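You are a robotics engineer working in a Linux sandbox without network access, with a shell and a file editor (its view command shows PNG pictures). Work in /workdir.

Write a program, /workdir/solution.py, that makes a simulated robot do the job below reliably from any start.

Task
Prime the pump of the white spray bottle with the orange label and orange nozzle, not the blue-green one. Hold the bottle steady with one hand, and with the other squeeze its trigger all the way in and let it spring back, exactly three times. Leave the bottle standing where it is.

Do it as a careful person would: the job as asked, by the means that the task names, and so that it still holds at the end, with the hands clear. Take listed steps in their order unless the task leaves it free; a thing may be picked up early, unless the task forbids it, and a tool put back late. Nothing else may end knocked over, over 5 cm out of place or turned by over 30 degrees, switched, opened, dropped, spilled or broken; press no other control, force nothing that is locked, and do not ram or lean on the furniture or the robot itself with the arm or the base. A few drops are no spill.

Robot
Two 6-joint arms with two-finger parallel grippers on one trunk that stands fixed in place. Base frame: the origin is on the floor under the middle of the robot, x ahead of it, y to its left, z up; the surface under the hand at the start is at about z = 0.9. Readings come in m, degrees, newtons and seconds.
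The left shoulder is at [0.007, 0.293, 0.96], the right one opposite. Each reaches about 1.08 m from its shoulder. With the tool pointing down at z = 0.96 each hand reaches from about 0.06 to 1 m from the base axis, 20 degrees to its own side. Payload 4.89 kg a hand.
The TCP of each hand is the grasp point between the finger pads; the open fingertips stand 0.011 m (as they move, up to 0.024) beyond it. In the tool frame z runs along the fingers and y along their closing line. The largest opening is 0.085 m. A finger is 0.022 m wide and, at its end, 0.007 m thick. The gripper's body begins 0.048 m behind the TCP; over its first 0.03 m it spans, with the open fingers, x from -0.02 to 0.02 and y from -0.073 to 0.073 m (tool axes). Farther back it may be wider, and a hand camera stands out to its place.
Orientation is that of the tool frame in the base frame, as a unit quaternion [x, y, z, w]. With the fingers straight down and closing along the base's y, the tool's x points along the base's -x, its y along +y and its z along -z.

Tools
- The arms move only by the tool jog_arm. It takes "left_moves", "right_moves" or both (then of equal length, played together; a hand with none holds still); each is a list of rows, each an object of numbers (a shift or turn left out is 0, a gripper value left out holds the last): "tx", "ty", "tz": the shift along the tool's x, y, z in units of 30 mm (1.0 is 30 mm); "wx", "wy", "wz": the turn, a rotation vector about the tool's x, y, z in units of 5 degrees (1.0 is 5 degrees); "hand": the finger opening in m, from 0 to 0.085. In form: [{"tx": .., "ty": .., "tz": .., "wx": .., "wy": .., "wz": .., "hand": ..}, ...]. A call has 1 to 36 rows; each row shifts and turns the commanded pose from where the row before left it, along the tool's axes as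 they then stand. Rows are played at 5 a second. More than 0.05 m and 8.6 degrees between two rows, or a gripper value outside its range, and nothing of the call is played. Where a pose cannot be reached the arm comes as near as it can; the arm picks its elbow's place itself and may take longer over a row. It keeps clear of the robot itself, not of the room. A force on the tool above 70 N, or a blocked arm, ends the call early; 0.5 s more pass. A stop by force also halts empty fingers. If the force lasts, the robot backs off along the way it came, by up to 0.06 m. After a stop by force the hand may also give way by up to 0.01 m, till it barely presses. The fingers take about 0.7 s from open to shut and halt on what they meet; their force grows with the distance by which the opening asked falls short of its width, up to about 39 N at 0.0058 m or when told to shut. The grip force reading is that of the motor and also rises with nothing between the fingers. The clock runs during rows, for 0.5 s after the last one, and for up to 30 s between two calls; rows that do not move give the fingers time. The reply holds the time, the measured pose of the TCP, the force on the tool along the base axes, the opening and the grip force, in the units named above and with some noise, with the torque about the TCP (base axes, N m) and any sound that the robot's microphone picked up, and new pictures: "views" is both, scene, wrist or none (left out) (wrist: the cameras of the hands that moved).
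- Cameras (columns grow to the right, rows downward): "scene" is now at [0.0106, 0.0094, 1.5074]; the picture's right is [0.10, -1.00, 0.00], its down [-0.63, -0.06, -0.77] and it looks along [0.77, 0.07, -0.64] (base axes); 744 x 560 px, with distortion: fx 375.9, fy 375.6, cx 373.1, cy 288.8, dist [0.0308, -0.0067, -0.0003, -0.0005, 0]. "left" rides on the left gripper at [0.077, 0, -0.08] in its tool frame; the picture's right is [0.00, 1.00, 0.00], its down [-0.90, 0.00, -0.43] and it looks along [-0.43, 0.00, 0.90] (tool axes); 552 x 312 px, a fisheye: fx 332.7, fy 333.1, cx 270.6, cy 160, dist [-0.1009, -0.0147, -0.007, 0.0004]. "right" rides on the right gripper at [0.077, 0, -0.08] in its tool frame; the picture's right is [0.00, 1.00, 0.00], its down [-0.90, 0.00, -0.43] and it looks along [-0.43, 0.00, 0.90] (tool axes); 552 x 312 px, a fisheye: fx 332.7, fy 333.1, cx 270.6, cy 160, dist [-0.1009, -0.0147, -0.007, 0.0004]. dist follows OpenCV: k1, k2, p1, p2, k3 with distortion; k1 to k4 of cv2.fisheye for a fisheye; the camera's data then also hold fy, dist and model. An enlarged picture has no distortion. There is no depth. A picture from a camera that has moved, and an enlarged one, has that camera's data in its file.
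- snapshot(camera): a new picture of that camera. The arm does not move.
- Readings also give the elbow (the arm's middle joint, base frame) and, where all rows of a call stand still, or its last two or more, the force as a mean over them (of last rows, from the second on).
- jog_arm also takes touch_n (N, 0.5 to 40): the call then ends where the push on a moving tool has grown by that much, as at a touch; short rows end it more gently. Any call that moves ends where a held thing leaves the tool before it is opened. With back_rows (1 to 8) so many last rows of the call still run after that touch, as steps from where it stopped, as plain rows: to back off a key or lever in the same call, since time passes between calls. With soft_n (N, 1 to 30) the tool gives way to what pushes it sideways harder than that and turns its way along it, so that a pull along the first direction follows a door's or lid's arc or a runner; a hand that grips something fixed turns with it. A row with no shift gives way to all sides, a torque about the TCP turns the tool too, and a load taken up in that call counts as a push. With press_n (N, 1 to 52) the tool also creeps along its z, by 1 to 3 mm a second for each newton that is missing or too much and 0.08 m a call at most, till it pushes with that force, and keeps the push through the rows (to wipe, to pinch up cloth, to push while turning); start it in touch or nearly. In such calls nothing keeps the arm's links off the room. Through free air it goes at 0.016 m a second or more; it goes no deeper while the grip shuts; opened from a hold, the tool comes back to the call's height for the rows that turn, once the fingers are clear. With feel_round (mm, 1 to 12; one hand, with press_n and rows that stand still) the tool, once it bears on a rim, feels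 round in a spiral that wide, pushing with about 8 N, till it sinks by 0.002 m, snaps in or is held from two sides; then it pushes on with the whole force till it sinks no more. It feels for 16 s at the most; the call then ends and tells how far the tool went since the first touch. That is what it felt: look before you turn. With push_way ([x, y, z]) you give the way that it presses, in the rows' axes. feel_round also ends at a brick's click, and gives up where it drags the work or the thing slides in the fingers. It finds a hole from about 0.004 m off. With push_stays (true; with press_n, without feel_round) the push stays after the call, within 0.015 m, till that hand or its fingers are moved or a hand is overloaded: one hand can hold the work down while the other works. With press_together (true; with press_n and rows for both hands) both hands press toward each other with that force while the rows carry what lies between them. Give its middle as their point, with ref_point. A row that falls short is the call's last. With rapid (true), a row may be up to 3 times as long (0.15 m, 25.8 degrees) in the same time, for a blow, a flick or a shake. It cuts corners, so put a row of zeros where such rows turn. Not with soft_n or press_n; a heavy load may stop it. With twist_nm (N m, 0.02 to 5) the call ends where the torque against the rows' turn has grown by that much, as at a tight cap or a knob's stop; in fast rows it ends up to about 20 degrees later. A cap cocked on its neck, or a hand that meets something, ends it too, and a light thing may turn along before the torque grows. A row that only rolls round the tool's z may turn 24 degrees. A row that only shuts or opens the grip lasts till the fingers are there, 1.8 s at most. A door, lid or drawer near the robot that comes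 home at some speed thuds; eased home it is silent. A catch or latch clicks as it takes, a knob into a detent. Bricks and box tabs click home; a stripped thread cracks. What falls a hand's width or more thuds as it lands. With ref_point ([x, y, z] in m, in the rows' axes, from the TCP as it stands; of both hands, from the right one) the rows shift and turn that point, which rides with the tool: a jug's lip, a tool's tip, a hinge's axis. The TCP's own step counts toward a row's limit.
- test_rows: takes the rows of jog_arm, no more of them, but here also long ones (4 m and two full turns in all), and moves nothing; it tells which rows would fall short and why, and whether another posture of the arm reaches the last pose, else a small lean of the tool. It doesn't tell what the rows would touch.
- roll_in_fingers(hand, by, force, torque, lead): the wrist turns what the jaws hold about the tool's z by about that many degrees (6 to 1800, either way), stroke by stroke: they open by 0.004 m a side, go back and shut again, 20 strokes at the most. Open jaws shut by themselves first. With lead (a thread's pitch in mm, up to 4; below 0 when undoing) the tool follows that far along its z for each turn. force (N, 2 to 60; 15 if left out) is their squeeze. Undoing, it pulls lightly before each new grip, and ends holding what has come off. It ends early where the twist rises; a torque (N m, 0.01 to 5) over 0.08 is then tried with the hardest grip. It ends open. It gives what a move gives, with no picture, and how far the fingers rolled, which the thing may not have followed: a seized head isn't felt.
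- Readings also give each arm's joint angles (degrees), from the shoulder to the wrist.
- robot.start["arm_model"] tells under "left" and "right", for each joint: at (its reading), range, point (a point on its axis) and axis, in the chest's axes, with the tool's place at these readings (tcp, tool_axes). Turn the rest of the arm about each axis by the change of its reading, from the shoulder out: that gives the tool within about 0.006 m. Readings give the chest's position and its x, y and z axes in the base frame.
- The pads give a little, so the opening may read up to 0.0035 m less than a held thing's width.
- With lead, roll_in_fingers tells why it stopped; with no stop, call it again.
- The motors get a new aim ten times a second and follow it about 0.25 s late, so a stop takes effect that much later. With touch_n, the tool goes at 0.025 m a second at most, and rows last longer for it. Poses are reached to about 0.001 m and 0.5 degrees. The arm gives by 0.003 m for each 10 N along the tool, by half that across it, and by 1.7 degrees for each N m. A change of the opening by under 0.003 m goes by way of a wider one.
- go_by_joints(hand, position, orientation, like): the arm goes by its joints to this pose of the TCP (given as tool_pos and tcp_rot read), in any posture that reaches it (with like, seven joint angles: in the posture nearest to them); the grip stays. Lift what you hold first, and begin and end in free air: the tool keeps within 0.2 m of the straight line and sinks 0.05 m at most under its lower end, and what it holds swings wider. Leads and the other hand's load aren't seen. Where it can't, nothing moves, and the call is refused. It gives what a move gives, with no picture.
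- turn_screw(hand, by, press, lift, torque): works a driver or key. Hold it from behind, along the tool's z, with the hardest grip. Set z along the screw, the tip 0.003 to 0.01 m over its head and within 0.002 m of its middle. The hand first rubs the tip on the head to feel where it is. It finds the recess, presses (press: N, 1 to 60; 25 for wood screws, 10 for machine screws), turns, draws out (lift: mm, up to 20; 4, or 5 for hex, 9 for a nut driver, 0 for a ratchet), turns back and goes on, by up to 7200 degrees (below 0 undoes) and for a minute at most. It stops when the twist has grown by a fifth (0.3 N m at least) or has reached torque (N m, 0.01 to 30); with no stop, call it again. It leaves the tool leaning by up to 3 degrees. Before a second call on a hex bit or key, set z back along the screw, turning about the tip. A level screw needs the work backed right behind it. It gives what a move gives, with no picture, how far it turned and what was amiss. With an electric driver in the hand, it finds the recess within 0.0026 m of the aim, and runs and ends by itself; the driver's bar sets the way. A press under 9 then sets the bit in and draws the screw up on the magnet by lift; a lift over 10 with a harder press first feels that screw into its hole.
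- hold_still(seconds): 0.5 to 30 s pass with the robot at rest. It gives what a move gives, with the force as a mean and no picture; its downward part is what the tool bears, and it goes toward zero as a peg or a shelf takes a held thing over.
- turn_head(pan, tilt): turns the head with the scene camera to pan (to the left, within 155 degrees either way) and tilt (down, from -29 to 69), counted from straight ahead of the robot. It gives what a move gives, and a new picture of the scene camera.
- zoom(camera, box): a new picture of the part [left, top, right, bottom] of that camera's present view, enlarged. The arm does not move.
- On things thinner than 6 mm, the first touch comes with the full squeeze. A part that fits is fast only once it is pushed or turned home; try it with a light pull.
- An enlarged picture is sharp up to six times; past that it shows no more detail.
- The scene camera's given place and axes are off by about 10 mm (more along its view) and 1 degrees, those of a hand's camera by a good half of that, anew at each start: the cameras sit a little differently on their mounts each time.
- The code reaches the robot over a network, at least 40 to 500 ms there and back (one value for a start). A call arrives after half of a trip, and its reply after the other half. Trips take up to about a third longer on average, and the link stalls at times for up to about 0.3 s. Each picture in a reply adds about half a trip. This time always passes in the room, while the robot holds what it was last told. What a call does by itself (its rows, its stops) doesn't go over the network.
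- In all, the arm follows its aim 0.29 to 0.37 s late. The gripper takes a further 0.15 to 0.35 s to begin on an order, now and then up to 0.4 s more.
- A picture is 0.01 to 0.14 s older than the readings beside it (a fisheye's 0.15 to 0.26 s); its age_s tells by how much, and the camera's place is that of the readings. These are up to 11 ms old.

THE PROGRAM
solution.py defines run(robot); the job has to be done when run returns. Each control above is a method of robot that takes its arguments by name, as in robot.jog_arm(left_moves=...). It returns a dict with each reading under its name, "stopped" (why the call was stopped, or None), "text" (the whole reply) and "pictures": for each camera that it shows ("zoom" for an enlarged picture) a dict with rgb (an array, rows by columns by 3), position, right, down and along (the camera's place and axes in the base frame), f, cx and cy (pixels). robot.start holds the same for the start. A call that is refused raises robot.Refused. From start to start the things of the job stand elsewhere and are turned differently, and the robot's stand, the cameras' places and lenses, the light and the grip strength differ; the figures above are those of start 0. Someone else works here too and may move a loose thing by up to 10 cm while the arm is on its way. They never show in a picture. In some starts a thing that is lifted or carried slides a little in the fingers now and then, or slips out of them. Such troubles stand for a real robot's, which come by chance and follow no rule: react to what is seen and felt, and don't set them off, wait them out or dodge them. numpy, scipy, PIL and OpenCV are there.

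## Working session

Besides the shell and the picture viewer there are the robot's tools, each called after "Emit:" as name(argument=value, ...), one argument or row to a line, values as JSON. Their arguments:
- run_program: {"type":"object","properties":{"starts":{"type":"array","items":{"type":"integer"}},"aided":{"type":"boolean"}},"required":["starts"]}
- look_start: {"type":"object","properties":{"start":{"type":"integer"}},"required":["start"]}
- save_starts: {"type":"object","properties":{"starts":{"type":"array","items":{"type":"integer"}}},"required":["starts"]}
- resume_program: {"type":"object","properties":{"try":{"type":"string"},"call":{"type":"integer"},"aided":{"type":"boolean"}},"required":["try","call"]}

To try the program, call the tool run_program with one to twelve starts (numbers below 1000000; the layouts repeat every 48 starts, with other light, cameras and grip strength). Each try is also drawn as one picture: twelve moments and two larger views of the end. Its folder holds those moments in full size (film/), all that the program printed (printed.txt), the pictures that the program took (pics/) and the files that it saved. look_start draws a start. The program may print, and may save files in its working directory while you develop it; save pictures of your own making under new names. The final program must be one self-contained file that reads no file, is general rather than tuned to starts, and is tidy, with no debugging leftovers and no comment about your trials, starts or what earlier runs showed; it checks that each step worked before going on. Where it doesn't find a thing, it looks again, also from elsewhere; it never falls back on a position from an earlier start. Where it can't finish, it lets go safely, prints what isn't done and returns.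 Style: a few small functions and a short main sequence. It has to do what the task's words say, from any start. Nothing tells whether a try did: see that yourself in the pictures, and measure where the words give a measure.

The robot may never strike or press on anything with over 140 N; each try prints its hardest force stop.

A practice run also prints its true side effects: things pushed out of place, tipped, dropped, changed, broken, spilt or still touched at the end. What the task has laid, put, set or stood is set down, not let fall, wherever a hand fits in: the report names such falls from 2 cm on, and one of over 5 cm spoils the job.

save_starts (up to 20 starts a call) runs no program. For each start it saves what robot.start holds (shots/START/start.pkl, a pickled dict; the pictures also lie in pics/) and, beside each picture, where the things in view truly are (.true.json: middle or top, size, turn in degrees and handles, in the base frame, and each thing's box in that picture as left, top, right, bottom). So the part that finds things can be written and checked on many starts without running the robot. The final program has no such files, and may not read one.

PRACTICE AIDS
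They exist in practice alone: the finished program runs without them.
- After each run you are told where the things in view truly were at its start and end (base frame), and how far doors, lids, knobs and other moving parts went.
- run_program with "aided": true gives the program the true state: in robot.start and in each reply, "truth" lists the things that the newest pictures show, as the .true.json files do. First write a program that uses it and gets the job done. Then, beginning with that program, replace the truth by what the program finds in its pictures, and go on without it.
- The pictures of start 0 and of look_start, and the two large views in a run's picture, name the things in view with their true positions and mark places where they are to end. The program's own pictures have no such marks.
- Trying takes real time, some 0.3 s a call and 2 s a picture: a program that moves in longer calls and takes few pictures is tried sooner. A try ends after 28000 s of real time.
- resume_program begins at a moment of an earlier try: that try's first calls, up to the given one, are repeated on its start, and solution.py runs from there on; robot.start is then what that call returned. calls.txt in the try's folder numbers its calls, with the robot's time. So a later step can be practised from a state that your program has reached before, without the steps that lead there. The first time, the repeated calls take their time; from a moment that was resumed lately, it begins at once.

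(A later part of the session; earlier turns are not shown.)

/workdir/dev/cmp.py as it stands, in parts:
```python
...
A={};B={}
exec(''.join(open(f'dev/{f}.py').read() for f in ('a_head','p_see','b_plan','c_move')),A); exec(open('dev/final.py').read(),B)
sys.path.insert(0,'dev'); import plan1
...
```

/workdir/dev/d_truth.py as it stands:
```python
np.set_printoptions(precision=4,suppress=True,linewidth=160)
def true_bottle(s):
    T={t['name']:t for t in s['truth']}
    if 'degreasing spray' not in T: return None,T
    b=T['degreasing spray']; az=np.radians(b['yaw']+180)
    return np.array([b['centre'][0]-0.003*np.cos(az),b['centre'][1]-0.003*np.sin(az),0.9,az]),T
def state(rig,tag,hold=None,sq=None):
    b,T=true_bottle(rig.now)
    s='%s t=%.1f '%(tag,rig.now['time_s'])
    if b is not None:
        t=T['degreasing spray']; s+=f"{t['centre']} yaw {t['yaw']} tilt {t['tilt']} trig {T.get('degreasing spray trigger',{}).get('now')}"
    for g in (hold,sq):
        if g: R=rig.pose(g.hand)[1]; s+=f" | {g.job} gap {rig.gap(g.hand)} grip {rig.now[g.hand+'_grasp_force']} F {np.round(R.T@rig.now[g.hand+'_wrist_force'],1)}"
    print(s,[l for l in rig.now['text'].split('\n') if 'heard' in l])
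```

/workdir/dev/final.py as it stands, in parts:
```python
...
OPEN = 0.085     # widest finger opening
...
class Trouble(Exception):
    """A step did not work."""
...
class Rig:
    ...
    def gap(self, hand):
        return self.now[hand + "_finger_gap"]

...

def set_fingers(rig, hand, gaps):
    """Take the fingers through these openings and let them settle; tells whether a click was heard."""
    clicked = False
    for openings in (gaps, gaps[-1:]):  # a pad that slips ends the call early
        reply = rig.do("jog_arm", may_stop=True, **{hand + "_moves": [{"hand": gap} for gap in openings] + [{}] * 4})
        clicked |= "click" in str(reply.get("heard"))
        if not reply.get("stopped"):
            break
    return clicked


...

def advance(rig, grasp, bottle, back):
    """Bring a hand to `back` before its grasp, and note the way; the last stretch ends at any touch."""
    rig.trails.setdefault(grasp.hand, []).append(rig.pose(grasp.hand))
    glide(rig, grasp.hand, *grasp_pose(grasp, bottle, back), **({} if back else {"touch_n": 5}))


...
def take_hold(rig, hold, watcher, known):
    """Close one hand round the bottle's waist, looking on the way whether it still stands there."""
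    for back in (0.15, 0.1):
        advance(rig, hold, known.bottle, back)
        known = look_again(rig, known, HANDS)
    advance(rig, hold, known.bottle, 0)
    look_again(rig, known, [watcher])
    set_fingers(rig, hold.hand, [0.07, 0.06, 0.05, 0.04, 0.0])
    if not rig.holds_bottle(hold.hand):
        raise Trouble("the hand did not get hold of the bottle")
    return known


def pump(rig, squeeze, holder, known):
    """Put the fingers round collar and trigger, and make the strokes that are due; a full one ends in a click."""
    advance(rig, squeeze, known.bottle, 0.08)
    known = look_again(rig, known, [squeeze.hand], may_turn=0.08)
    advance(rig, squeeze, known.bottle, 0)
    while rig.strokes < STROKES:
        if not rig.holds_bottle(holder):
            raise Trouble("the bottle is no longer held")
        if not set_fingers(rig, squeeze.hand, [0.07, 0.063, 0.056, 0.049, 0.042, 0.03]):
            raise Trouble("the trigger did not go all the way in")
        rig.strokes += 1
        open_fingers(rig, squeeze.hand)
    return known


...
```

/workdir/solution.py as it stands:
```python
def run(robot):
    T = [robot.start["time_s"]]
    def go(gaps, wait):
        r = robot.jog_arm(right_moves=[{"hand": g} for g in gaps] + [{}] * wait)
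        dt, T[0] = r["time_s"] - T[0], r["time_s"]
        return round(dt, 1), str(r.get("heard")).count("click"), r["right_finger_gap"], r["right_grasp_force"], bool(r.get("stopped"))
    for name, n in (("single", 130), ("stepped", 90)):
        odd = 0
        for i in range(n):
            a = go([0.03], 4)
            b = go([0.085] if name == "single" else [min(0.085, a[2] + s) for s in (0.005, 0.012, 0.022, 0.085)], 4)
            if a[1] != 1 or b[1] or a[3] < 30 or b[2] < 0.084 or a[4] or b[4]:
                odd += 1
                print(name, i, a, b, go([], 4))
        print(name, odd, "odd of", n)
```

```bash
cd /workdir && python - <<'EOF'
p='dev/final.py'
s=open(p).read()
a=s.index('def set_fingers(rig, hand, gaps):'); b=s.index('def advance(rig, grasp, bottle, back):')
s=s[:a]+'''def set_fingers(rig, hand, *gaps):
    """Take the fingers through these openings and wait till they rest; tells whether a click was heard."""
    clicked, rows = False, [{"hand": gap} for gap in gaps]
    for _ in range(5):
        before = rig.gap(hand)
        reply = rig.do("jog_arm", may_stop=True, **{hand + "_moves": rows + [{}] * 4})
        clicked |= "click" in str(reply.get("heard"))
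        if not rows and abs(rig.gap(hand) - before) < 0.001:
            break
        rows = rows[-1:] if reply.get("stopped") else []  # a pad that slips ends the call early
    return clicked


def open_fingers(rig, hand):
    if rig.gap(hand) < OPEN - 0.003:
        set_fingers(rig, hand, OPEN)
    if rig.gap(hand) < OPEN - 0.008:
        raise Trouble(f"the {hand} hand did not open")


'''+s[b:]
old='set_fingers(rig, hold.hand, [0.07, 0.06, 0.05, 0.04, 0.0])'
assert old in s
s=s.replace(old,'set_fingers(rig, hold.hand, 0.07, 0.06, 0.05, 0.04, 0.0)')
old='''    """Put the fingers round collar and trigger, and make the strokes that are due; a full one ends in a click."""
'''
new='''    """Put the fingers round collar and trigger, and make the strokes that are due.

    The trigger clicks on its way in, and at its stop it leaves the fingers about 5 cm apart.
    """
'''
assert old in s
s=s.replace(old,new)
old='''        if not set_fingers(rig, squeeze.hand, [0.07, 0.063, 0.056, 0.049, 0.042, 0.03]):
'''
new='''        clicked = set_fingers(rig, squeeze.hand, 0.03)
        if not clicked or rig.gap(squeeze.hand) > 0.056:
'''
assert old in s
s=s.replace(old,new)
open(p,'w').write(s)
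EOF
cat > dev/z_watch.py <<'EOF'


_fingers = set_fingers
def set_fingers(rig, hand, *gaps):
    heard, do = [], rig.do
    def spy(*a, **k):
        r = do(*a, **k); heard.append(("STOP" if r.get("stopped") else "") + str(r.get("heard") or "-")); return r
    rig.do = spy
    c = _fingers(rig, hand, *gaps)
    del rig.do
    note = ""
    if gaps[-1] > 0.01:
        for cam in ("scene", "left", "right"):
            t = rig.robot.snapshot(camera=cam).get("truth") or []
            t = [x for x in (t if isinstance(t, list) else t.values()) if "trigger" in str(x)]
            if t: note = str(t[0]); break
    open("log.txt", "a").write(f"{hand} {gaps[-1]} {heard} gap {rig.gap(hand)} grip {rig.now[hand + '_grasp_force']} {note}\n")
    return c
EOF
cat dev/final.py dev/z_watch.py > solution.py; python -c "import solution"; grep -n "trig" dev/d_truth.py | head
```

```text
11:        t=T['degreasing spray']; s+=f"{t['centre']} yaw {t['yaw']} tilt {t['tilt']} trig {T.get('degreasing spray trigger',{}).get('now')}"
```

Emit:
run_program(
  starts=[164,131,124,53,61,82],
  aided=true,
)

```text
start 164: the program ran to its end; ended at 115 s after 60 calls; force stops 0; side effects: none; picture: runs/020_start164/film.png
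truly, at the start (base frame, m): degreasing spray middle [0.995, -0.098, 1.035], turned 92.0 degrees; degreasing spray trigger middle [0.996, -0.135, 1.125], turned to -0.0 degrees (shut 0.0, open 20.0); print button middle [0.853, 0.14, 0.976], slid to -0.0 (shut 0.0, open 0.002); jar lid middle [0.755, -0.11, 0.979], turned -90.0 degrees; ink pad middle [0.785, 0.35, 0.908], turned -90.0 degrees; cardboard box middle [0.755, -0.285, 0.944], turned -95.0 degrees; label printer middle [0.885, 0.17, 0.937], turned -90.0 degrees; sample jar middle [0.755, -0.11, 0.941], turned -90.0 degrees; printer lid middle [0.933, 0.17, 0.98], turned to -0.0 degrees (shut 0.0, open 105.0); cable tie middle [0.695, -0.453, 0.902], turned -90.0 degrees; cable tie middle [0.716, -0.453, 0.902], turned -87.0 degrees; label roll middle [0.935, 0.17, 0.937], turned 180.0 degrees; cable tie middle [0.737, -0.453, 0.902], turned -84.0 degrees
truly, at the end (base frame, m): degreasing spray middle [0.995, -0.103, 1.035], turned 94.0 degrees; degreasing spray trigger middle [0.998, -0.14, 1.125], turned to -0.0 degrees (shut 0.0, open 20.0); print button middle [0.853, 0.14, 0.976], slid to -0.0 (shut 0.0, open 0.002); printer lid middle [0.933, 0.17, 0.98], turned to -0.0 degrees (shut 0.0, open 105.0); label printer middle [0.885, 0.17, 0.937], turned -90.0 degrees; jar lid middle [0.755, -0.11, 0.979], turned -90.0 degrees; cardboard box middle [0.755, -0.285, 0.944], turned -95.0 degrees; label roll middle [0.965, 0.04, 0.929], turned 180.0 degrees; sample jar middle [0.755, -0.11, 0.941], turned -90.0 degrees; top middle fixings cabinet drawer middle [1.16, -0.31, 1.132], slid to 0.0 (shut 0.0, open 0.125); top left fixings cabinet drawer middle [1.16, -0.181, 1.132], slid to 0.0 (shut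 0.0, open 0.125); cable tie middle [0.737, -0.453, 0.902], turned -84.0 degrees; cable tie middle [0.716, -0.453, 0.902], turned -87.0 degrees; middle middle fixings cabinet drawer middle [1.16, -0.31, 1.035], slid to 0.0 (shut 0.0, open 0.125); middle left fixings cabinet drawer middle [1.16, -0.181, 1.035], slid to 0.0 (shut 0.0, open 0.125); cable tie middle [0.695, -0.453, 0.902], turned -90.0 degrees
truly, parts that move: degreasing spray trigger turns from 0 (shut) to 20 (open) degrees: -0 at the start, -0 to 20 on the way, -0 at the end; print button slides from 0 (shut) to 2 (open) mm: -0 at the start, -0 to -0 on the way, -0 at the end; printer lid turns from 0 (shut) to 105 (open) degrees: -0 at the start, -0 to -0 on the way, -0 at the end; top left fixings cabinet drawer slides from 0 (shut) to 125 (open) mm: 0 at the start, 0 to 0 on the way, 0 at the end; middle left fixings cabinet drawer slides from 0 (shut) to 125 (open) mm: 0 at the start, 0 to 0 on the way, 0 at the end; right workbench drawer slides from 0 (shut) to 415 (open) mm: 0 at the start, 0 to 0 on the way, 0 at the end; bottom left fixings cabinet drawer slides from 0 (shut) to 125 (open) mm: 0 at the start, 0 to 0 on the way, 0 at the end; top middle fixings cabinet drawer slides from 0 (shut) to 125 (open) mm: 0 at the start, 0 to 0 on the way, 0 at the end
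Done: 3 full strokes, and the bottle stands in its place.

start 131: the program ran to its end; ended at 140 s after 61 calls; force stops 0; side effects: none; picture: runs/020_start131/film.png
truly, at the start (base frame, m): degreasing spray middle [0.653, 0.038, 1.035], turned -82.0 degrees; degreasing spray trigger middle [0.647, 0.074, 1.125], turned to -0.0 degrees (shut 0.0, open 20.0); jar lid middle [0.755, -0.11, 0.979], turned -90.0 degrees; cardboard box middle [0.755, -0.285, 0.944], turned -95.0 degrees; sample jar middle [0.755, -0.11, 0.941], turned -90.0 degrees; cable tie middle [0.695, -0.453, 0.902], turned -90.0 degrees; cable tie middle [0.716, -0.453, 0.902], turned -87.0 degrees; cable tie middle [0.737, -0.453, 0.902], turned -84.0 degrees; right workbench drawer middle [0.803, -0.129, 0.778], slid to 0.0 (shut 0.0, open 0.415)
truly, at the end (base frame, m): degreasing spray middle [0.654, 0.038, 1.035], turned -88.0 degrees; degreasing spray trigger middle [0.653, 0.075, 1.125], turned to -0.0 degrees (shut 0.0, open 20.0); jar lid middle [0.755, -0.11, 0.979], turned -90.0 degrees; sample jar middle [0.755, -0.11, 0.941], turned -90.0 degrees; cardboard box middle [0.755, -0.285, 0.944], turned -95.0 degrees; cable tie middle [0.695, -0.453, 0.902], turned -90.0 degrees; cable tie middle [0.716, -0.453, 0.902], turned -87.0 degrees; cable tie middle [0.737, -0.453, 0.902], turned -84.0 degrees
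truly, parts that move: degreasing spray trigger turns from 0 (shut) to 20 (open) degrees: -0 at the start, -0 to 20 on the way, -0 at the end; right workbench drawer slides from 0 (shut) to 415 (open) mm: 0 at the start, 0 to 0 on the way, 0 at the end; print button slides from 0 (shut) to 2 (open) mm: -0 at the start, -0 to -0 on the way, -0 at the end; printer lid turns from 0 (shut) to 105 (open) degrees: -0 at the start, -0 to -0 on the way, -0 at the end
Done: 3 full strokes, and the bottle stands in its place.

start 124: the program ran to its end; ended at 136 s after 63 calls; force stops 0; side effects: none; picture: runs/020_start124/film.png
truly, at the start (base frame, m): degreasing spray middle [0.944, -0.112, 1.035], turned -47.0 degrees; degreasing spray trigger middle [0.919, -0.085, 1.125], turned to -0.0 degrees (shut 0.0, open 20.0); jar lid middle [0.755, -0.16, 0.979], turned -90.0 degrees; cardboard box middle [0.755, -0.335, 0.944], turned -95.0 degrees; sample jar middle [0.755, -0.16, 0.941], turned -90.0 degrees; cable tie middle [0.695, -0.503, 0.902], turned -90.0 degrees; cable tie middle [0.716, -0.503, 0.902], turned -87.0 degrees; cable tie middle [0.737, -0.503, 0.902], turned -84.0 degrees; print button middle [0.803, 0.09, 0.976], slid to -0.0 (shut 0.0, open 0.002); label printer middle [0.835, 0.12, 0.937], turned -90.0 degrees
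truly, at the end (base frame, m): degreasing spray middle [0.944, -0.111, 1.035], turned -46.0 degrees; degreasing spray trigger middle [0.918, -0.085, 1.125], turned to -0.0 degrees (shut 0.0, open 20.0); print button middle [0.803, 0.09, 0.976], slid to -0.0 (shut 0.0, open 0.002); jar lid middle [0.755, -0.16, 0.979], turned -90.0 degrees; printer lid middle [0.883, 0.12, 0.98], turned to -0.0 degrees (shut 0.0, open 105.0); sample jar middle [0.755, -0.16, 0.941], turned -90.0 degrees; label printer middle [0.835, 0.12, 0.937], turned -90.0 degrees; cardboard box middle [0.755, -0.335, 0.944], turned -95.0 degrees; label roll middle [0.915, -0.01, 0.929], turned 180.0 degrees; cable tie middle [0.737, -0.503, 0.902], turned -84.0 degrees; cable tie middle [0.716, -0.503, 0.902], turned -87.0 degrees; cable tie middle [0.695, -0.503, 0.902], turned -90.0 degrees; ink pad middle [0.785, 0.3, 0.908], turned -90.0 degrees; top left fixings cabinet drawer middle [1.16, -0.231, 1.132], slid to 0.0 (shut 0.0, open 0.125); right workbench drawer middle [0.803, -0.179, 0.778], slid to 0.0 (shut 0.0, open 0.415); top middle fixings cabinet drawer middle [1.16, -0.36, 1.132], slid to 0.0 (shut 0.0, open 0.125)
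truly, parts that move: degreasing spray trigger turns from 0 (shut) to 20 (open) degrees: -0 at the start, -0 to 20 on the way, -0 at the end; print button slides from 0 (shut) to 2 (open) mm: -0 at the start, -0 to -0 on the way, -0 at the end; printer lid turns from 0 (shut) to 105 (open) degrees: -0 at the start, -0 to -0 on the way, -0 at the end; right workbench drawer slides from 0 (shut) to 415 (open) mm: 0 at the start, 0 to 0 on the way, 0 at the end; top left fixings cabinet drawer slides from 0 (shut) to 125 (open) mm: 0 at the start, 0 to 0 on the way, 0 at the end; top middle fixings cabinet drawer slides from 0 (shut) to 125 (open) mm: 0 at the start, 0 to 0 on the way, 0 at the end; middle left fixings cabinet drawer slides from 0 (shut) to 125 (open) mm: 0 at the start, 0 to 0 on the way, 0 at the end; bottom left fixings cabinet drawer slides from 0 (shut) to 125 (open) mm: 0 at the start, 0 to 0 on the way, 0 at the end
Done: 3 full strokes, and the bottle stands in its place.

start 53: the program ran to its end; ended at 132 s after 61 calls; force stops 0; side effects: none; picture: runs/020_start53/film.png
truly, at the start (base frame, m): degreasing spray middle [0.729, -0.062, 1.035], turned 104.0 degrees; degreasing spray trigger middle [0.738, -0.097, 1.125], turned to -0.0 degrees (shut 0.0, open 20.0); jar lid middle [0.755, -0.21, 0.979], turned -90.0 degrees; ink pad middle [0.785, 0.25, 0.908], turned -90.0 degrees; sample jar middle [0.755, -0.21, 0.941], turned -90.0 degrees; lot card middle [0.735, 0.43, 0.9], turned -88.0 degrees; cardboard box middle [0.755, -0.385, 0.944], turned -95.0 degrees; print button middle [0.864, 0.04, 0.976], slid to -0.0 (shut 0.0, open 0.002); label printer middle [0.896, 0.07, 0.937], turned -90.0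 degrees; rubber stamp middle [0.895, 0.4, 0.939], turned -90.0 degrees; printer lid middle [0.944, 0.07, 0.98], turned to -0.0 degrees (shut 0.0, open 105.0); steel base plate middle [0.725, 0.575, 0.91], turned 180.0 degrees; cable tie middle [0.695, -0.553, 0.902], turned -90.0 degrees
truly, at the end (base frame, m): degreasing spray middle [0.728, -0.063, 1.035], turned 108.0 degrees; degreasing spray trigger middle [0.739, -0.098, 1.125], turned to -0.0 degrees (shut 0.0, open 20.0); jar lid middle [0.755, -0.21, 0.979], turned -90.0 degrees; ink pad middle [0.785, 0.25, 0.908], turned -90.0 degrees; sample jar middle [0.755, -0.21, 0.941], turned -90.0 degrees; label printer middle [0.896, 0.07, 0.937], turned -90.0 degrees; printer lid middle [0.944, 0.07, 0.98], turned to -0.0 degrees (shut 0.0, open 105.0); cardboard box middle [0.755, -0.385, 0.944], turned -95.0 degrees; lot card middle [0.735, 0.43, 0.9], turned -88.0 degrees
truly, parts that move: degreasing spray trigger turns from 0 (shut) to 20 (open) degrees: -0 at the start, -0 to 20 on the way, -0 at the end; print button slides from 0 (shut) to 2 (open) mm: -0 at the start, -0 to -0 on the way, -0 at the end; printer lid turns from 0 (shut) to 105 (open) degrees: -0 at the start, -0 to -0 on the way, -0 at the end; right workbench drawer slides from 0 (shut) to 415 (open) mm: 0 at the start, 0 to 0 on the way, 0 at the end
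Done: 3 full strokes, and the bottle stands in its place.

start 61: the program ran to its end; ended at 127 s after 61 calls; force stops 0; side effects: none; picture: runs/020_start61/film.png
truly, at the start (base frame, m): degreasing spray middle [0.71, 0.101, 1.035], turned -91.0 degrees; degreasing spray trigger middle [0.711, 0.138, 1.125], turned to -0.0 degrees (shut 0.0, open 20.0); lot card middle [0.785, 0.43, 0.9], turned -88.0 degrees; steel base plate middle [0.775, 0.575, 0.91], turned -180.0 degrees; ink pad middle [0.835, 0.25, 0.908], turned -90.0 degrees; jar lid middle [0.805, -0.21, 0.979], turned -90.0 degrees; sample jar middle [0.805, -0.21, 0.941], turned -90.0 degrees
truly, at the end (base frame, m): degreasing spray middle [0.71, 0.103, 1.035], turned -99.0 degrees; degreasing spray trigger middle [0.716, 0.139, 1.125], turned to -0.0 degrees (shut 0.0, open 20.0); jar lid middle [0.805, -0.21, 0.979], turned -90.0 degrees; sample jar middle [0.805, -0.21, 0.941], turned -90.0 degrees; print button middle [0.911, 0.04, 0.976], slid to -0.0 (shut 0.0, open 0.002); cardboard box middle [0.805, -0.385, 0.944], turned -95.0 degrees; ink pad middle [0.835, 0.25, 0.908], turned -90.0 degrees; label printer middle [0.943, 0.07, 0.937], turned -90.0 degrees; printer lid middle [0.991, 0.07, 0.98], turned to -0.0 degrees (shut 0.0, open 105.0)
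truly, parts that move: degreasing spray trigger turns from 0 (shut) to 20 (open) degrees: -0 at the start, -0 to 20 on the way, -0 at the end; print button slides from 0 (shut) to 2 (open) mm: -0 at the start, -0 to -0 on the way, -0 at the end; printer lid turns from 0 (shut) to 105 (open) degrees: -0 at the start, -0 to -0 on the way, -0 at the end; right workbench drawer slides from 0 (shut) to 415 (open) mm: 0 at the start, 0 to 0 on the way, 0 at the end
Done: 3 full strokes, and the bottle stands in its place.

start 82: the program ran to its end; ended at 113 s after 61 calls; force stops 0; side effects: none; picture: runs/020_start82/film.png
truly, at the start (base frame, m): degreasing spray middle [0.771, -0.039, 1.035], turned 121.0 degrees; degreasing spray trigger middle [0.79, -0.071, 1.125], turned to -0.0 degrees (shut 0.0, open 20.0); jar lid middle [0.755, -0.16, 0.979], turned -90.0 degrees; sample jar middle [0.755, -0.16, 0.941], turned -90.0 degrees; cardboard box middle [0.755, -0.335, 0.944], turned -95.0 degrees; print button middle [0.803, 0.09, 0.976], slid to -0.0 (shut 0.0, open 0.002); cable tie middle [0.695, -0.503, 0.902], turned -90.0 degrees; ink pad middle [0.785, 0.3, 0.908], turned -90.0 degrees; cable tie middle [0.716, -0.503, 0.902], turned -87.0 degrees; cable tie middle [0.737, -0.503, 0.902], turned -84.0 degrees; label printer middle [0.835, 0.12, 0.937], turned -90.0 degrees; printer lid middle [0.883, 0.12, 0.98], turned to -0.0 degrees (shut 0.0, open 105.0)
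truly, at the end (base frame, m): degreasing spray middle [0.773, -0.04, 1.035], turned 125.0 degrees; degreasing spray trigger middle [0.793, -0.07, 1.125], turned to -0.0 degrees (shut 0.0, open 20.0); jar lid middle [0.755, -0.16, 0.979], turned -90.0 degrees; print button middle [0.803, 0.09, 0.976], slid to -0.0 (shut 0.0, open 0.002); sample jar middle [0.755, -0.16, 0.941], turned -90.0 degrees; label printer middle [0.835, 0.12, 0.937], turned -90.0 degrees; printer lid middle [0.883, 0.12, 0.98], turned to -0.0 degrees (shut 0.0, open 105.0); cardboard box middle [0.755, -0.335, 0.944], turned -95.0 degrees; ink pad middle [0.785, 0.3, 0.908], turned -90.0 degrees; label roll middle [0.915, -0.01, 0.929], turned 180.0 degrees; cable tie middle [0.695, -0.503, 0.902], turned -90.0 degrees; right workbench drawer middle [0.803, -0.179, 0.778], slid to 0.0 (shut 0.0, open 0.415)
truly, parts that move: degreasing spray trigger turns from 0 (shut) to 20 (open) degrees: -0 at the start, -0 to 20 on the way, -0 at the end; print button slides from 0 (shut) to 2 (open) mm: -0 at the start, -0 to -0 on the way, -0 at the end; printer lid turns from 0 (shut) to 105 (open) degrees: -0 at the start, -0 to -0 on the way, -0 at the end; right workbench drawer slides from 0 (shut) to 415 (open) mm: 0 at the start, 0 to 0 on the way, 0 at the end; middle left fixings cabinet drawer slides from 0 (shut) to 125 (open) mm: 0 at the start, 0 to 0 on the way, 0 at the end; top left fixings cabinet drawer slides from 0 (shut) to 125 (open) mm: 0 at the start, 0 to 0 on the way, 0 at the end
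Done: 3 full strokes, and the bottle stands in its place.
```

```bash
cd /workdir && for f in runs/020_*/log.txt; do echo $f; sed -E "s/\{.*'now': ([-0-9.]+).*/trig \1/" $f | cut -c1-130; done
```

```text
runs/020_start124/log.txt
left 0.0 ['-', '-'] gap 0.0413 grip 33.1 
right 0.03 ['click', '-'] gap 0.0507 grip 34.8 trig 20.0
right 0.085 ['-', '-'] gap 0.0852 grip 0.0 trig -0.0
right 0.03 ['click', '-'] gap 0.0492 grip 34.7 trig 20.0
right 0.085 ['-', '-'] gap 0.0851 grip 0.1 trig -0.0
right 0.03 ['click', '-'] gap 0.0495 grip 34.6 trig 20.0
right 0.085 ['-', '-'] gap 0.085 grip 0.2 trig -0.0
left 0.085 ['-', '-'] gap 0.0849 grip 0.0 trig -0.0
runs/020_start131/log.txt
right 0.0 ['-', '-'] gap 0.0536 grip 23.0 
left 0.03 ['click', '-'] gap 0.0506 grip 23.4 trig 20.0
left 0.085 ['-', '-'] gap 0.0852 grip 0.1 trig -0.0
left 0.03 ['click', '-'] gap 0.0505 grip 24.3 trig 20.0
left 0.085 ['-', '-'] gap 0.0853 grip 0.1 trig -0.0
left 0.03 ['click', '-'] gap 0.05 grip 24.1 trig 20.0
left 0.085 ['-', '-'] gap 0.0855 grip 0.0 trig -0.0
right 0.085 ['-', '-'] gap 0.0852 grip 0.0 trig -0.0
runs/020_start164/log.txt
left 0.0 ['-', '-'] gap 0.0615 grip 33.2 
right 0.03 ['click', '-'] gap 0.0419 grip 34.7 trig 20.0
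right 0.085 ['-', '-'] gap 0.0853 grip 0.1 trig -0.0
right 0.03 ['click', '-'] gap 0.0403 grip 34.9 trig 20.0
right 0.085 ['-', '-'] gap 0.0851 grip 0.2 trig -0.0
right 0.03 ['click', '-'] gap 0.0404 grip 33.5 trig 20.0
right 0.085 ['-', '-'] gap 0.085 grip 0.0 trig -0.0
left 0.085 ['-', '-'] gap 0.0853 grip 0.2 trig -0.0
runs/020_start53/log.txt
left 0.0 ['-', '-'] gap 0.0446 grip 28.2 
right 0.03 ['click', '-'] gap 0.0501 grip 28.7 trig 20.0
right 0.085 ['-', '-'] gap 0.0847 grip 0.1 trig -0.0
right 0.03 ['click', '-'] gap 0.0493 grip 29.0 trig 20.0
right 0.085 ['-', '-'] gap 0.0847 grip 0.0 trig -0.0
right 0.03 ['click', '-'] gap 0.0479 grip 28.9 trig 20.0
right 0.085 ['-', '-'] gap 0.0849 grip 0.1 trig -0.0
left 0.085 ['-', '-'] gap 0.0851 grip 0.1 trig -0.0
runs/020_start61/log.txt
right 0.0 ['-', '-'] gap 0.0478 grip 28.2 
left 0.03 ['click', '-'] gap 0.0488 grip 29.1 trig 20.0
left 0.085 ['-', '-'] gap 0.0853 grip 0.1 trig -0.0
left 0.03 ['click', '-'] gap 0.0481 grip 29.0 trig 20.0
left 0.085 ['-', '-'] gap 0.0855 grip 0.0 trig -0.0
left 0.03 ['click', '-'] gap 0.0479 grip 29.0 trig 20.0
left 0.085 ['-', '-'] gap 0.0848 grip 0.0 trig -0.0
right 0.085 ['-', '-'] gap 0.085 grip 0.1 trig -0.0
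runs/020_start82/log.txt
left 0.0 ['-', '-'] gap 0.0432 grip 37.4 
right 0.03 ['click', '-'] gap 0.0496 grip 38.6 trig 20.0
right 0.085 ['-', '-'] gap 0.0854 grip 0.1 trig -0.0
right 0.03 ['click', '-'] gap 0.0485 grip 38.9 trig 20.0
right 0.085 ['-', '-'] gap 0.0851 grip 0.1 trig -0.0
right 0.03 ['click', '-'] gap 0.0483 grip 38.6 trig 20.0
right 0.085 ['-', '-'] gap 0.0851 grip 0.0 trig -0.0
left 0.085 ['-', '-'] gap 0.0851 grip 0.2 trig -0.0
```

```bash
cd /workdir && cp dev/final.py solution.py && md5sum solution.py
```

```text
b018343b62e56148fc9082ebf7f3c30b  solution.py
```

Emit:
run_program(
  starts=[36,37,38,39,40,41],
)

```text
start 36: the program ran to its end; ended at 117 s after 53 calls; force stops 0; side effects: none; picture: runs/021_start36/film.png
truly, at the start (base frame, m): degreasing spray middle [0.667, 0.054, 1.035], turned -115.0 degrees; degreasing spray trigger middle [0.683, 0.087, 1.125], turned to -0.0 degrees (shut 0.0, open 20.0); jar lid middle [0.755, -0.11, 0.979], turned -90.0 degrees; sample jar middle [0.755, -0.11, 0.941], turned -90.0 degrees; print button middle [0.803, 0.14, 0.976], slid to -0.0 (shut 0.0, open 0.002); ink pad middle [0.785, 0.35, 0.908], turned -90.0 degrees; cardboard box middle [0.755, -0.285, 0.944], turned -95.0 degrees
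truly, at the end (base frame, m): degreasing spray middle [0.67, 0.055, 1.035], turned -118.0 degrees; degreasing spray trigger middle [0.687, 0.088, 1.125], turned to -0.0 degrees (shut 0.0, open 20.0); jar lid middle [0.755, -0.11, 0.979], turned -90.0 degrees; sample jar middle [0.755, -0.11, 0.941], turned -90.0 degrees; cardboard box middle [0.755, -0.285, 0.944], turned -95.0 degrees; print button middle [0.803, 0.14, 0.976], slid to -0.0 (shut 0.0, open 0.002); label printer middle [0.835, 0.17, 0.937], turned -90.0 degrees; ink pad middle [0.785, 0.35, 0.908], turned -90.0 degrees; printer lid middle [0.883, 0.17, 0.98], turned to -0.0 degrees (shut 0.0, open 105.0); cable tie middle [0.695, -0.453, 0.902], turned -90.0 degrees; cable tie middle [0.716, -0.453, 0.902], turned -87.0 degrees
truly, parts that move: degreasing spray trigger turns from 0 (shut) to 20 (open) degrees: -0 at the start, -0 to 20 on the way, -0 at the end; print button slides from 0 (shut) to 2 (open) mm: -0 at the start, -0 to -0 on the way, -0 at the end; printer lid turns from 0 (shut) to 105 (open) degrees: -0 at the start, -0 to -0 on the way, -0 at the end; right workbench drawer slides from 0 (shut) to 415 (open) mm: 0 at the start, 0 to 0 on the way, 0 at the end
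Done: 3 full strokes, and the bottle stands in its place.

start 37: the program ran to its end; ended at 129 s after 54 calls; force stops 0; side effects: none; picture: runs/021_start37/film.png
truly, at the start (base frame, m): degreasing spray middle [0.874, -0.158, 1.035], turned 164.0 degrees; cardboard box middle [0.755, -0.335, 0.944], turned -95.0 degrees; jar lid middle [0.755, -0.16, 0.979], turned -90.0 degrees; cable tie middle [0.695, -0.503, 0.902], turned -90.0 degrees; sample jar middle [0.755, -0.16, 0.941], turned -90.0 degrees; cable tie middle [0.716, -0.503, 0.902], turned -87.0 degrees; cable tie middle [0.737, -0.503, 0.902], turned -84.0 degrees; print button middle [0.857, 0.09, 0.976], slid to -0.0 (shut 0.0, open 0.002)
truly, at the end (base frame, m): degreasing spray middle [0.875, -0.159, 1.035], turned 154.0 degrees; degreasing spray trigger middle [0.908, -0.175, 1.125], turned to -0.0 degrees (shut 0.0, open 20.0); jar lid middle [0.755, -0.16, 0.979], turned -90.0 degrees; cardboard box middle [0.755, -0.335, 0.944], turned -95.0 degrees; sample jar middle [0.755, -0.16, 0.941], turned -90.0 degrees; cable tie middle [0.737, -0.503, 0.902], turned -84.0 degrees; cable tie middle [0.716, -0.503, 0.902], turned -87.0 degrees; cable tie middle [0.695, -0.503, 0.902], turned -90.0 degrees; top middle fixings cabinet drawer middle [1.16, -0.36, 1.132], slid to 0.0 (shut 0.0, open 0.125); label printer middle [0.889, 0.12, 0.937], turned -90.0 degrees; printer lid middle [0.937, 0.12, 0.98], turned to -0.0 degrees (shut 0.0, open 105.0); middle middle fixings cabinet drawer middle [1.16, -0.36, 1.035], slid to 0.0 (shut 0.0, open 0.125); label roll middle [0.969, -0.01, 0.929], turned 180.0 degrees; top right fixings cabinet drawer middle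 [1.16, -0.49, 1.132], slid to 0.0 (shut 0.0, open 0.125); top left fixings cabinet drawer middle [1.16, -0.231, 1.132], slid to 0.0 (shut 0.0, open 0.125); small bolt middle [1.161, -0.359, 1.012], turned -77.0 degrees
truly, parts that move: print button slides from 0 (shut) to 2 (open) mm: -0 at the start, -0 to -0 on the way, -0 at the end; degreasing spray trigger turns from 0 (shut) to 20 (open) degrees: -0 at the start, -0 to 20 on the way, -0 at the end; printer lid turns from 0 (shut) to 105 (open) degrees: -0 at the start, -0 to -0 on the way, -0 at the end; right workbench drawer slides from 0 (shut) to 415 (open) mm: 0 at the start, 0 to 0 on the way, 0 at the end; top middle fixings cabinet drawer slides from 0 (shut) to 125 (open) mm: 0 at the start, 0 to 0 on the way, 0 at the end; top left fixings cabinet drawer slides from 0 (shut) to 125 (open) mm: 0 at the start, 0 to 0 on the way, 0 at the end; middle middle fixings cabinet drawer slides from 0 (shut) to 125 (open) mm: 0 at the start, 0 to 0 on the way, 0 at the end; top right fixings cabinet drawer slides from 0 (shut) to 125 (open) mm: 0 at the start, 0 to 0 on the way, 0 at the end
Done: 3 full strokes, and the bottle stands in its place.

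start 38: the program ran to its end; ended at 117 s after 54 calls; force stops 0; side effects: none; picture: runs/021_start38/film.png
truly, at the start (base frame, m): degreasing spray middle [0.649, -0.019, 1.035], turned -162.0 degrees; degreasing spray trigger middle [0.684, -0.007, 1.125], turned to -0.0 degrees (shut 0.0, open 20.0); jar lid middle [0.755, -0.16, 0.979], turned -90.0 degrees; sample jar middle [0.755, -0.16, 0.941], turned -90.0 degrees; cardboard box middle [0.755, -0.335, 0.944], turned -95.0 degrees; cable tie middle [0.695, -0.503, 0.902], turned -90.0 degrees; cable tie middle [0.716, -0.503, 0.902], turned -87.0 degrees
truly, at the end (base frame, m): degreasing spray middle [0.649, -0.016, 1.035], turned -156.0 degrees; degreasing spray trigger middle [0.682, -0.001, 1.125], turned to -0.0 degrees (shut 0.0, open 20.0); jar lid middle [0.755, -0.16, 0.979], turned -90.0 degrees; ink pad middle [0.785, 0.3, 0.908], turned -90.0 degrees; print button middle [0.864, 0.09, 0.976], slid to -0.0 (shut 0.0, open 0.002); sample jar middle [0.755, -0.16, 0.941], turned -90.0 degrees; label printer middle [0.896, 0.12, 0.937], turned -90.0 degrees; printer lid middle [0.944, 0.12, 0.98], turned to -0.0 degrees (shut 0.0, open 105.0); cardboard box middle [0.755, -0.335, 0.944], turned -95.0 degrees; label roll middle [0.946, 0.12, 0.937], turned 180.0 degrees; lot card middle [0.735, 0.48, 0.9], turned -88.0 degrees
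truly, parts that move: degreasing spray trigger turns from 0 (shut) to 20 (open) degrees: -0 at the start, -0 to 20 on the way, -0 at the end; printer lid turns from 0 (shut) to 105 (open) degrees: -0 at the start, -0 to -0 on the way, -0 at the end; print button slides from 0 (shut) to 2 (open) mm: -0 at the start, -0 to -0 on the way, -0 at the end; right workbench drawer slides from 0 (shut) to 415 (open) mm: 0 at the start, 0 to 0 on the way, 0 at the end
Done: 3 full strokes, and the bottle stands in its place.

start 39: the program ran to its end; ended at 117 s after 53 calls; force stops 0; side effects: none; picture: runs/021_start39/film.png
truly, at the start (base frame, m): degreasing spray middle [0.648, -0.234, 1.035], turned 3.0 degrees; degreasing spray trigger middle [0.611, -0.236, 1.125], turned to -0.0 degrees (shut 0.0, open 20.0); cable tie middle [0.695, -0.553, 0.902], turned -90.0 degrees; cardboard box middle [0.755, -0.385, 0.944], turned -95.0 degrees; cable tie middle [0.716, -0.553, 0.902], turned -87.0 degrees; cable tie middle [0.737, -0.553, 0.902], turned -84.0 degrees; jar lid middle [0.755, -0.21, 0.979], turned -90.0 degrees; sample jar middle [0.755, -0.21, 0.941], turned -90.0 degrees
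truly, at the end (base frame, m): degreasing spray middle [0.647, -0.234, 1.035], turned 6.0 degrees; degreasing spray trigger middle [0.61, -0.238, 1.125], turned to -0.0 degrees (shut 0.0, open 20.0); jar lid middle [0.755, -0.21, 0.979], turned -90.0 degrees; sample jar middle [0.755, -0.21, 0.941], turned -90.0 degrees; label printer middle [0.884, 0.07, 0.937], turned -90.0 degrees; printer lid middle [0.932, 0.07, 0.98], turned to -0.0 degrees (shut 0.0, open 105.0); ink pad middle [0.785, 0.25, 0.908], turned -90.0 degrees; label roll middle [0.964, -0.06, 0.929], turned -180.0 degrees; cardboard box middle [0.755, -0.385, 0.944], turned -95.0 degrees
truly, parts that move: degreasing spray trigger turns from 0 (shut) to 20 (open) degrees: -0 at the start, -0 to 20 on the way, -0 at the end; printer lid turns from 0 (shut) to 105 (open) degrees: -0 at the start, -0 to -0 on the way, -0 at the end; right workbench drawer slides from 0 (shut) to 415 (open) mm: 0 at the start, 0 to 0 on the way, 0 at the end; print button slides from 0 (shut) to 2 (open) mm: -0 at the start, -0 to -0 on the way, -0 at the end
Done: 3 full strokes, and the bottle stands in its place.

start 40: the program ran to its end; ended at 130 s after 55 calls; force stops 0; side effects: none; picture: runs/021_start40/film.png
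truly, at the start (base frame, m): degreasing spray middle [0.655, 0.004, 1.035], turned -68.0 degrees; degreasing spray trigger middle [0.641, 0.038, 1.125], turned to -0.0 degrees (shut 0.0, open 20.0); ink pad middle [0.785, 0.3, 0.908], turned -90.0 degrees; print button middle [0.803, 0.09, 0.976], slid to -0.0 (shut 0.0, open 0.002); label printer middle [0.835, 0.12, 0.937], turned -90.0 degrees; lot card middle [0.735, 0.48, 0.9], turned -88.0 degrees; jar lid middle [0.755, -0.16, 0.979], turned -90.0 degrees; printer lid middle [0.883, 0.12, 0.98], turned to -0.0 degrees (shut 0.0, open 105.0); label roll middle [0.885, 0.12, 0.937], turned 180.0 degrees; sample jar middle [0.755, -0.16, 0.941], turned -90.0 degrees; cardboard box middle [0.755, -0.335, 0.944], turned -95.0 degrees; rubber stamp middle [0.895, 0.45, 0.939], turned -90.0 degrees; steel base plate middle [0.725, 0.625, 0.91], turned 180.0 degrees
truly, at the end (base frame, m): degreasing spray middle [0.654, 0.002, 1.035], turned -62.0 degrees; degreasing spray trigger middle [0.637, 0.035, 1.125], turned to -0.0 degrees (shut 0.0, open 20.0); jar lid middle [0.755, -0.16, 0.979], turned -90.0 degrees; print button middle [0.803, 0.09, 0.976], slid to -0.0 (shut 0.0, open 0.002); sample jar middle [0.755, -0.16, 0.941], turned -90.0 degrees; ink pad middle [0.785, 0.3, 0.908], turned -90.0 degrees; label printer middle [0.835, 0.12, 0.937], turned -90.0 degrees; printer lid middle [0.883, 0.12, 0.98], turned to -0.0 degrees (shut 0.0, open 105.0); cardboard box middle [0.755, -0.335, 0.944], turned -95.0 degrees
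truly, parts that move: degreasing spray trigger turns from 0 (shut) to 20 (open) degrees: -0 at the start, -0 to 20 on the way, -0 at the end; print button slides from 0 (shut) to 2 (open) mm: -0 at the start, -0 to -0 on the way, -0 at the end; printer lid turns from 0 (shut) to 105 (open) degrees: -0 at the start, -0 to -0 on the way, -0 at the end; right workbench drawer slides from 0 (shut) to 415 (open) mm: 0 at the start, 0 to 0 on the way, 0 at the end
Done: 3 full strokes, and the bottle stands in its place.

start 41: the program ran to its end; ended at 120 s after 56 calls; force stops 0; side effects: none; picture: runs/021_start41/film.png
truly, at the start (base frame, m): degreasing spray middle [0.704, 0.065, 1.035], turned 88.0 degrees; degreasing spray trigger middle [0.703, 0.029, 1.125], turned to -0.0 degrees (shut 0.0, open 20.0); jar lid middle [0.805, -0.21, 0.979], turned -90.0 degrees; sample jar middle [0.805, -0.21, 0.941], turned -90.0 degrees; print button middle [0.853, 0.04, 0.976], slid to -0.0 (shut 0.0, open 0.002); cardboard box middle [0.805, -0.385, 0.944], turned -95.0 degrees; ink pad middle [0.835, 0.25, 0.908], turned -90.0 degrees; lot card middle [0.785, 0.43, 0.9], turned -88.0 degrees
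truly, at the end (base frame, m): degreasing spray middle [0.707, 0.065, 1.035], turned 94.0 degrees; degreasing spray trigger middle [0.71, 0.028, 1.125], turned to -0.0 degrees (shut 0.0, open 20.0); ink pad middle [0.835, 0.25, 0.908], turned -90.0 degrees; print button middle [0.853, 0.04, 0.976], slid to -0.0 (shut 0.0, open 0.002); lot card middle [0.785, 0.43, 0.9], turned -88.0 degrees; jar lid middle [0.805, -0.21, 0.979], turned -90.0 degrees; label printer middle [0.885, 0.07, 0.937], turned -90.0 degrees; sample jar middle [0.805, -0.21, 0.941], turned -90.0 degrees; printer lid middle [0.933, 0.07, 0.98], turned to -0.0 degrees (shut 0.0, open 105.0)
truly, parts that move: degreasing spray trigger turns from 0 (shut) to 20 (open) degrees: -0 at the start, -0 to 20 on the way, -0 at the end; print button slides from 0 (shut) to 2 (open) mm: -0 at the start, -0 to -0 on the way, -0 at the end; printer lid turns from 0 (shut) to 105 (open) degrees: -0 at the start, -0 to -0 on the way, -0 at the end; left workbench drawer slides from 0 (shut) to 415 (open) mm: 0 at the start, 0 to 0 on the way, 0 at the end; right workbench drawer slides from 0 (shut) to 415 (open) mm: 0 at the start, 0 to 0 on the way, 0 at the end
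Done: 3 full strokes, and the bottle stands in its place.
```

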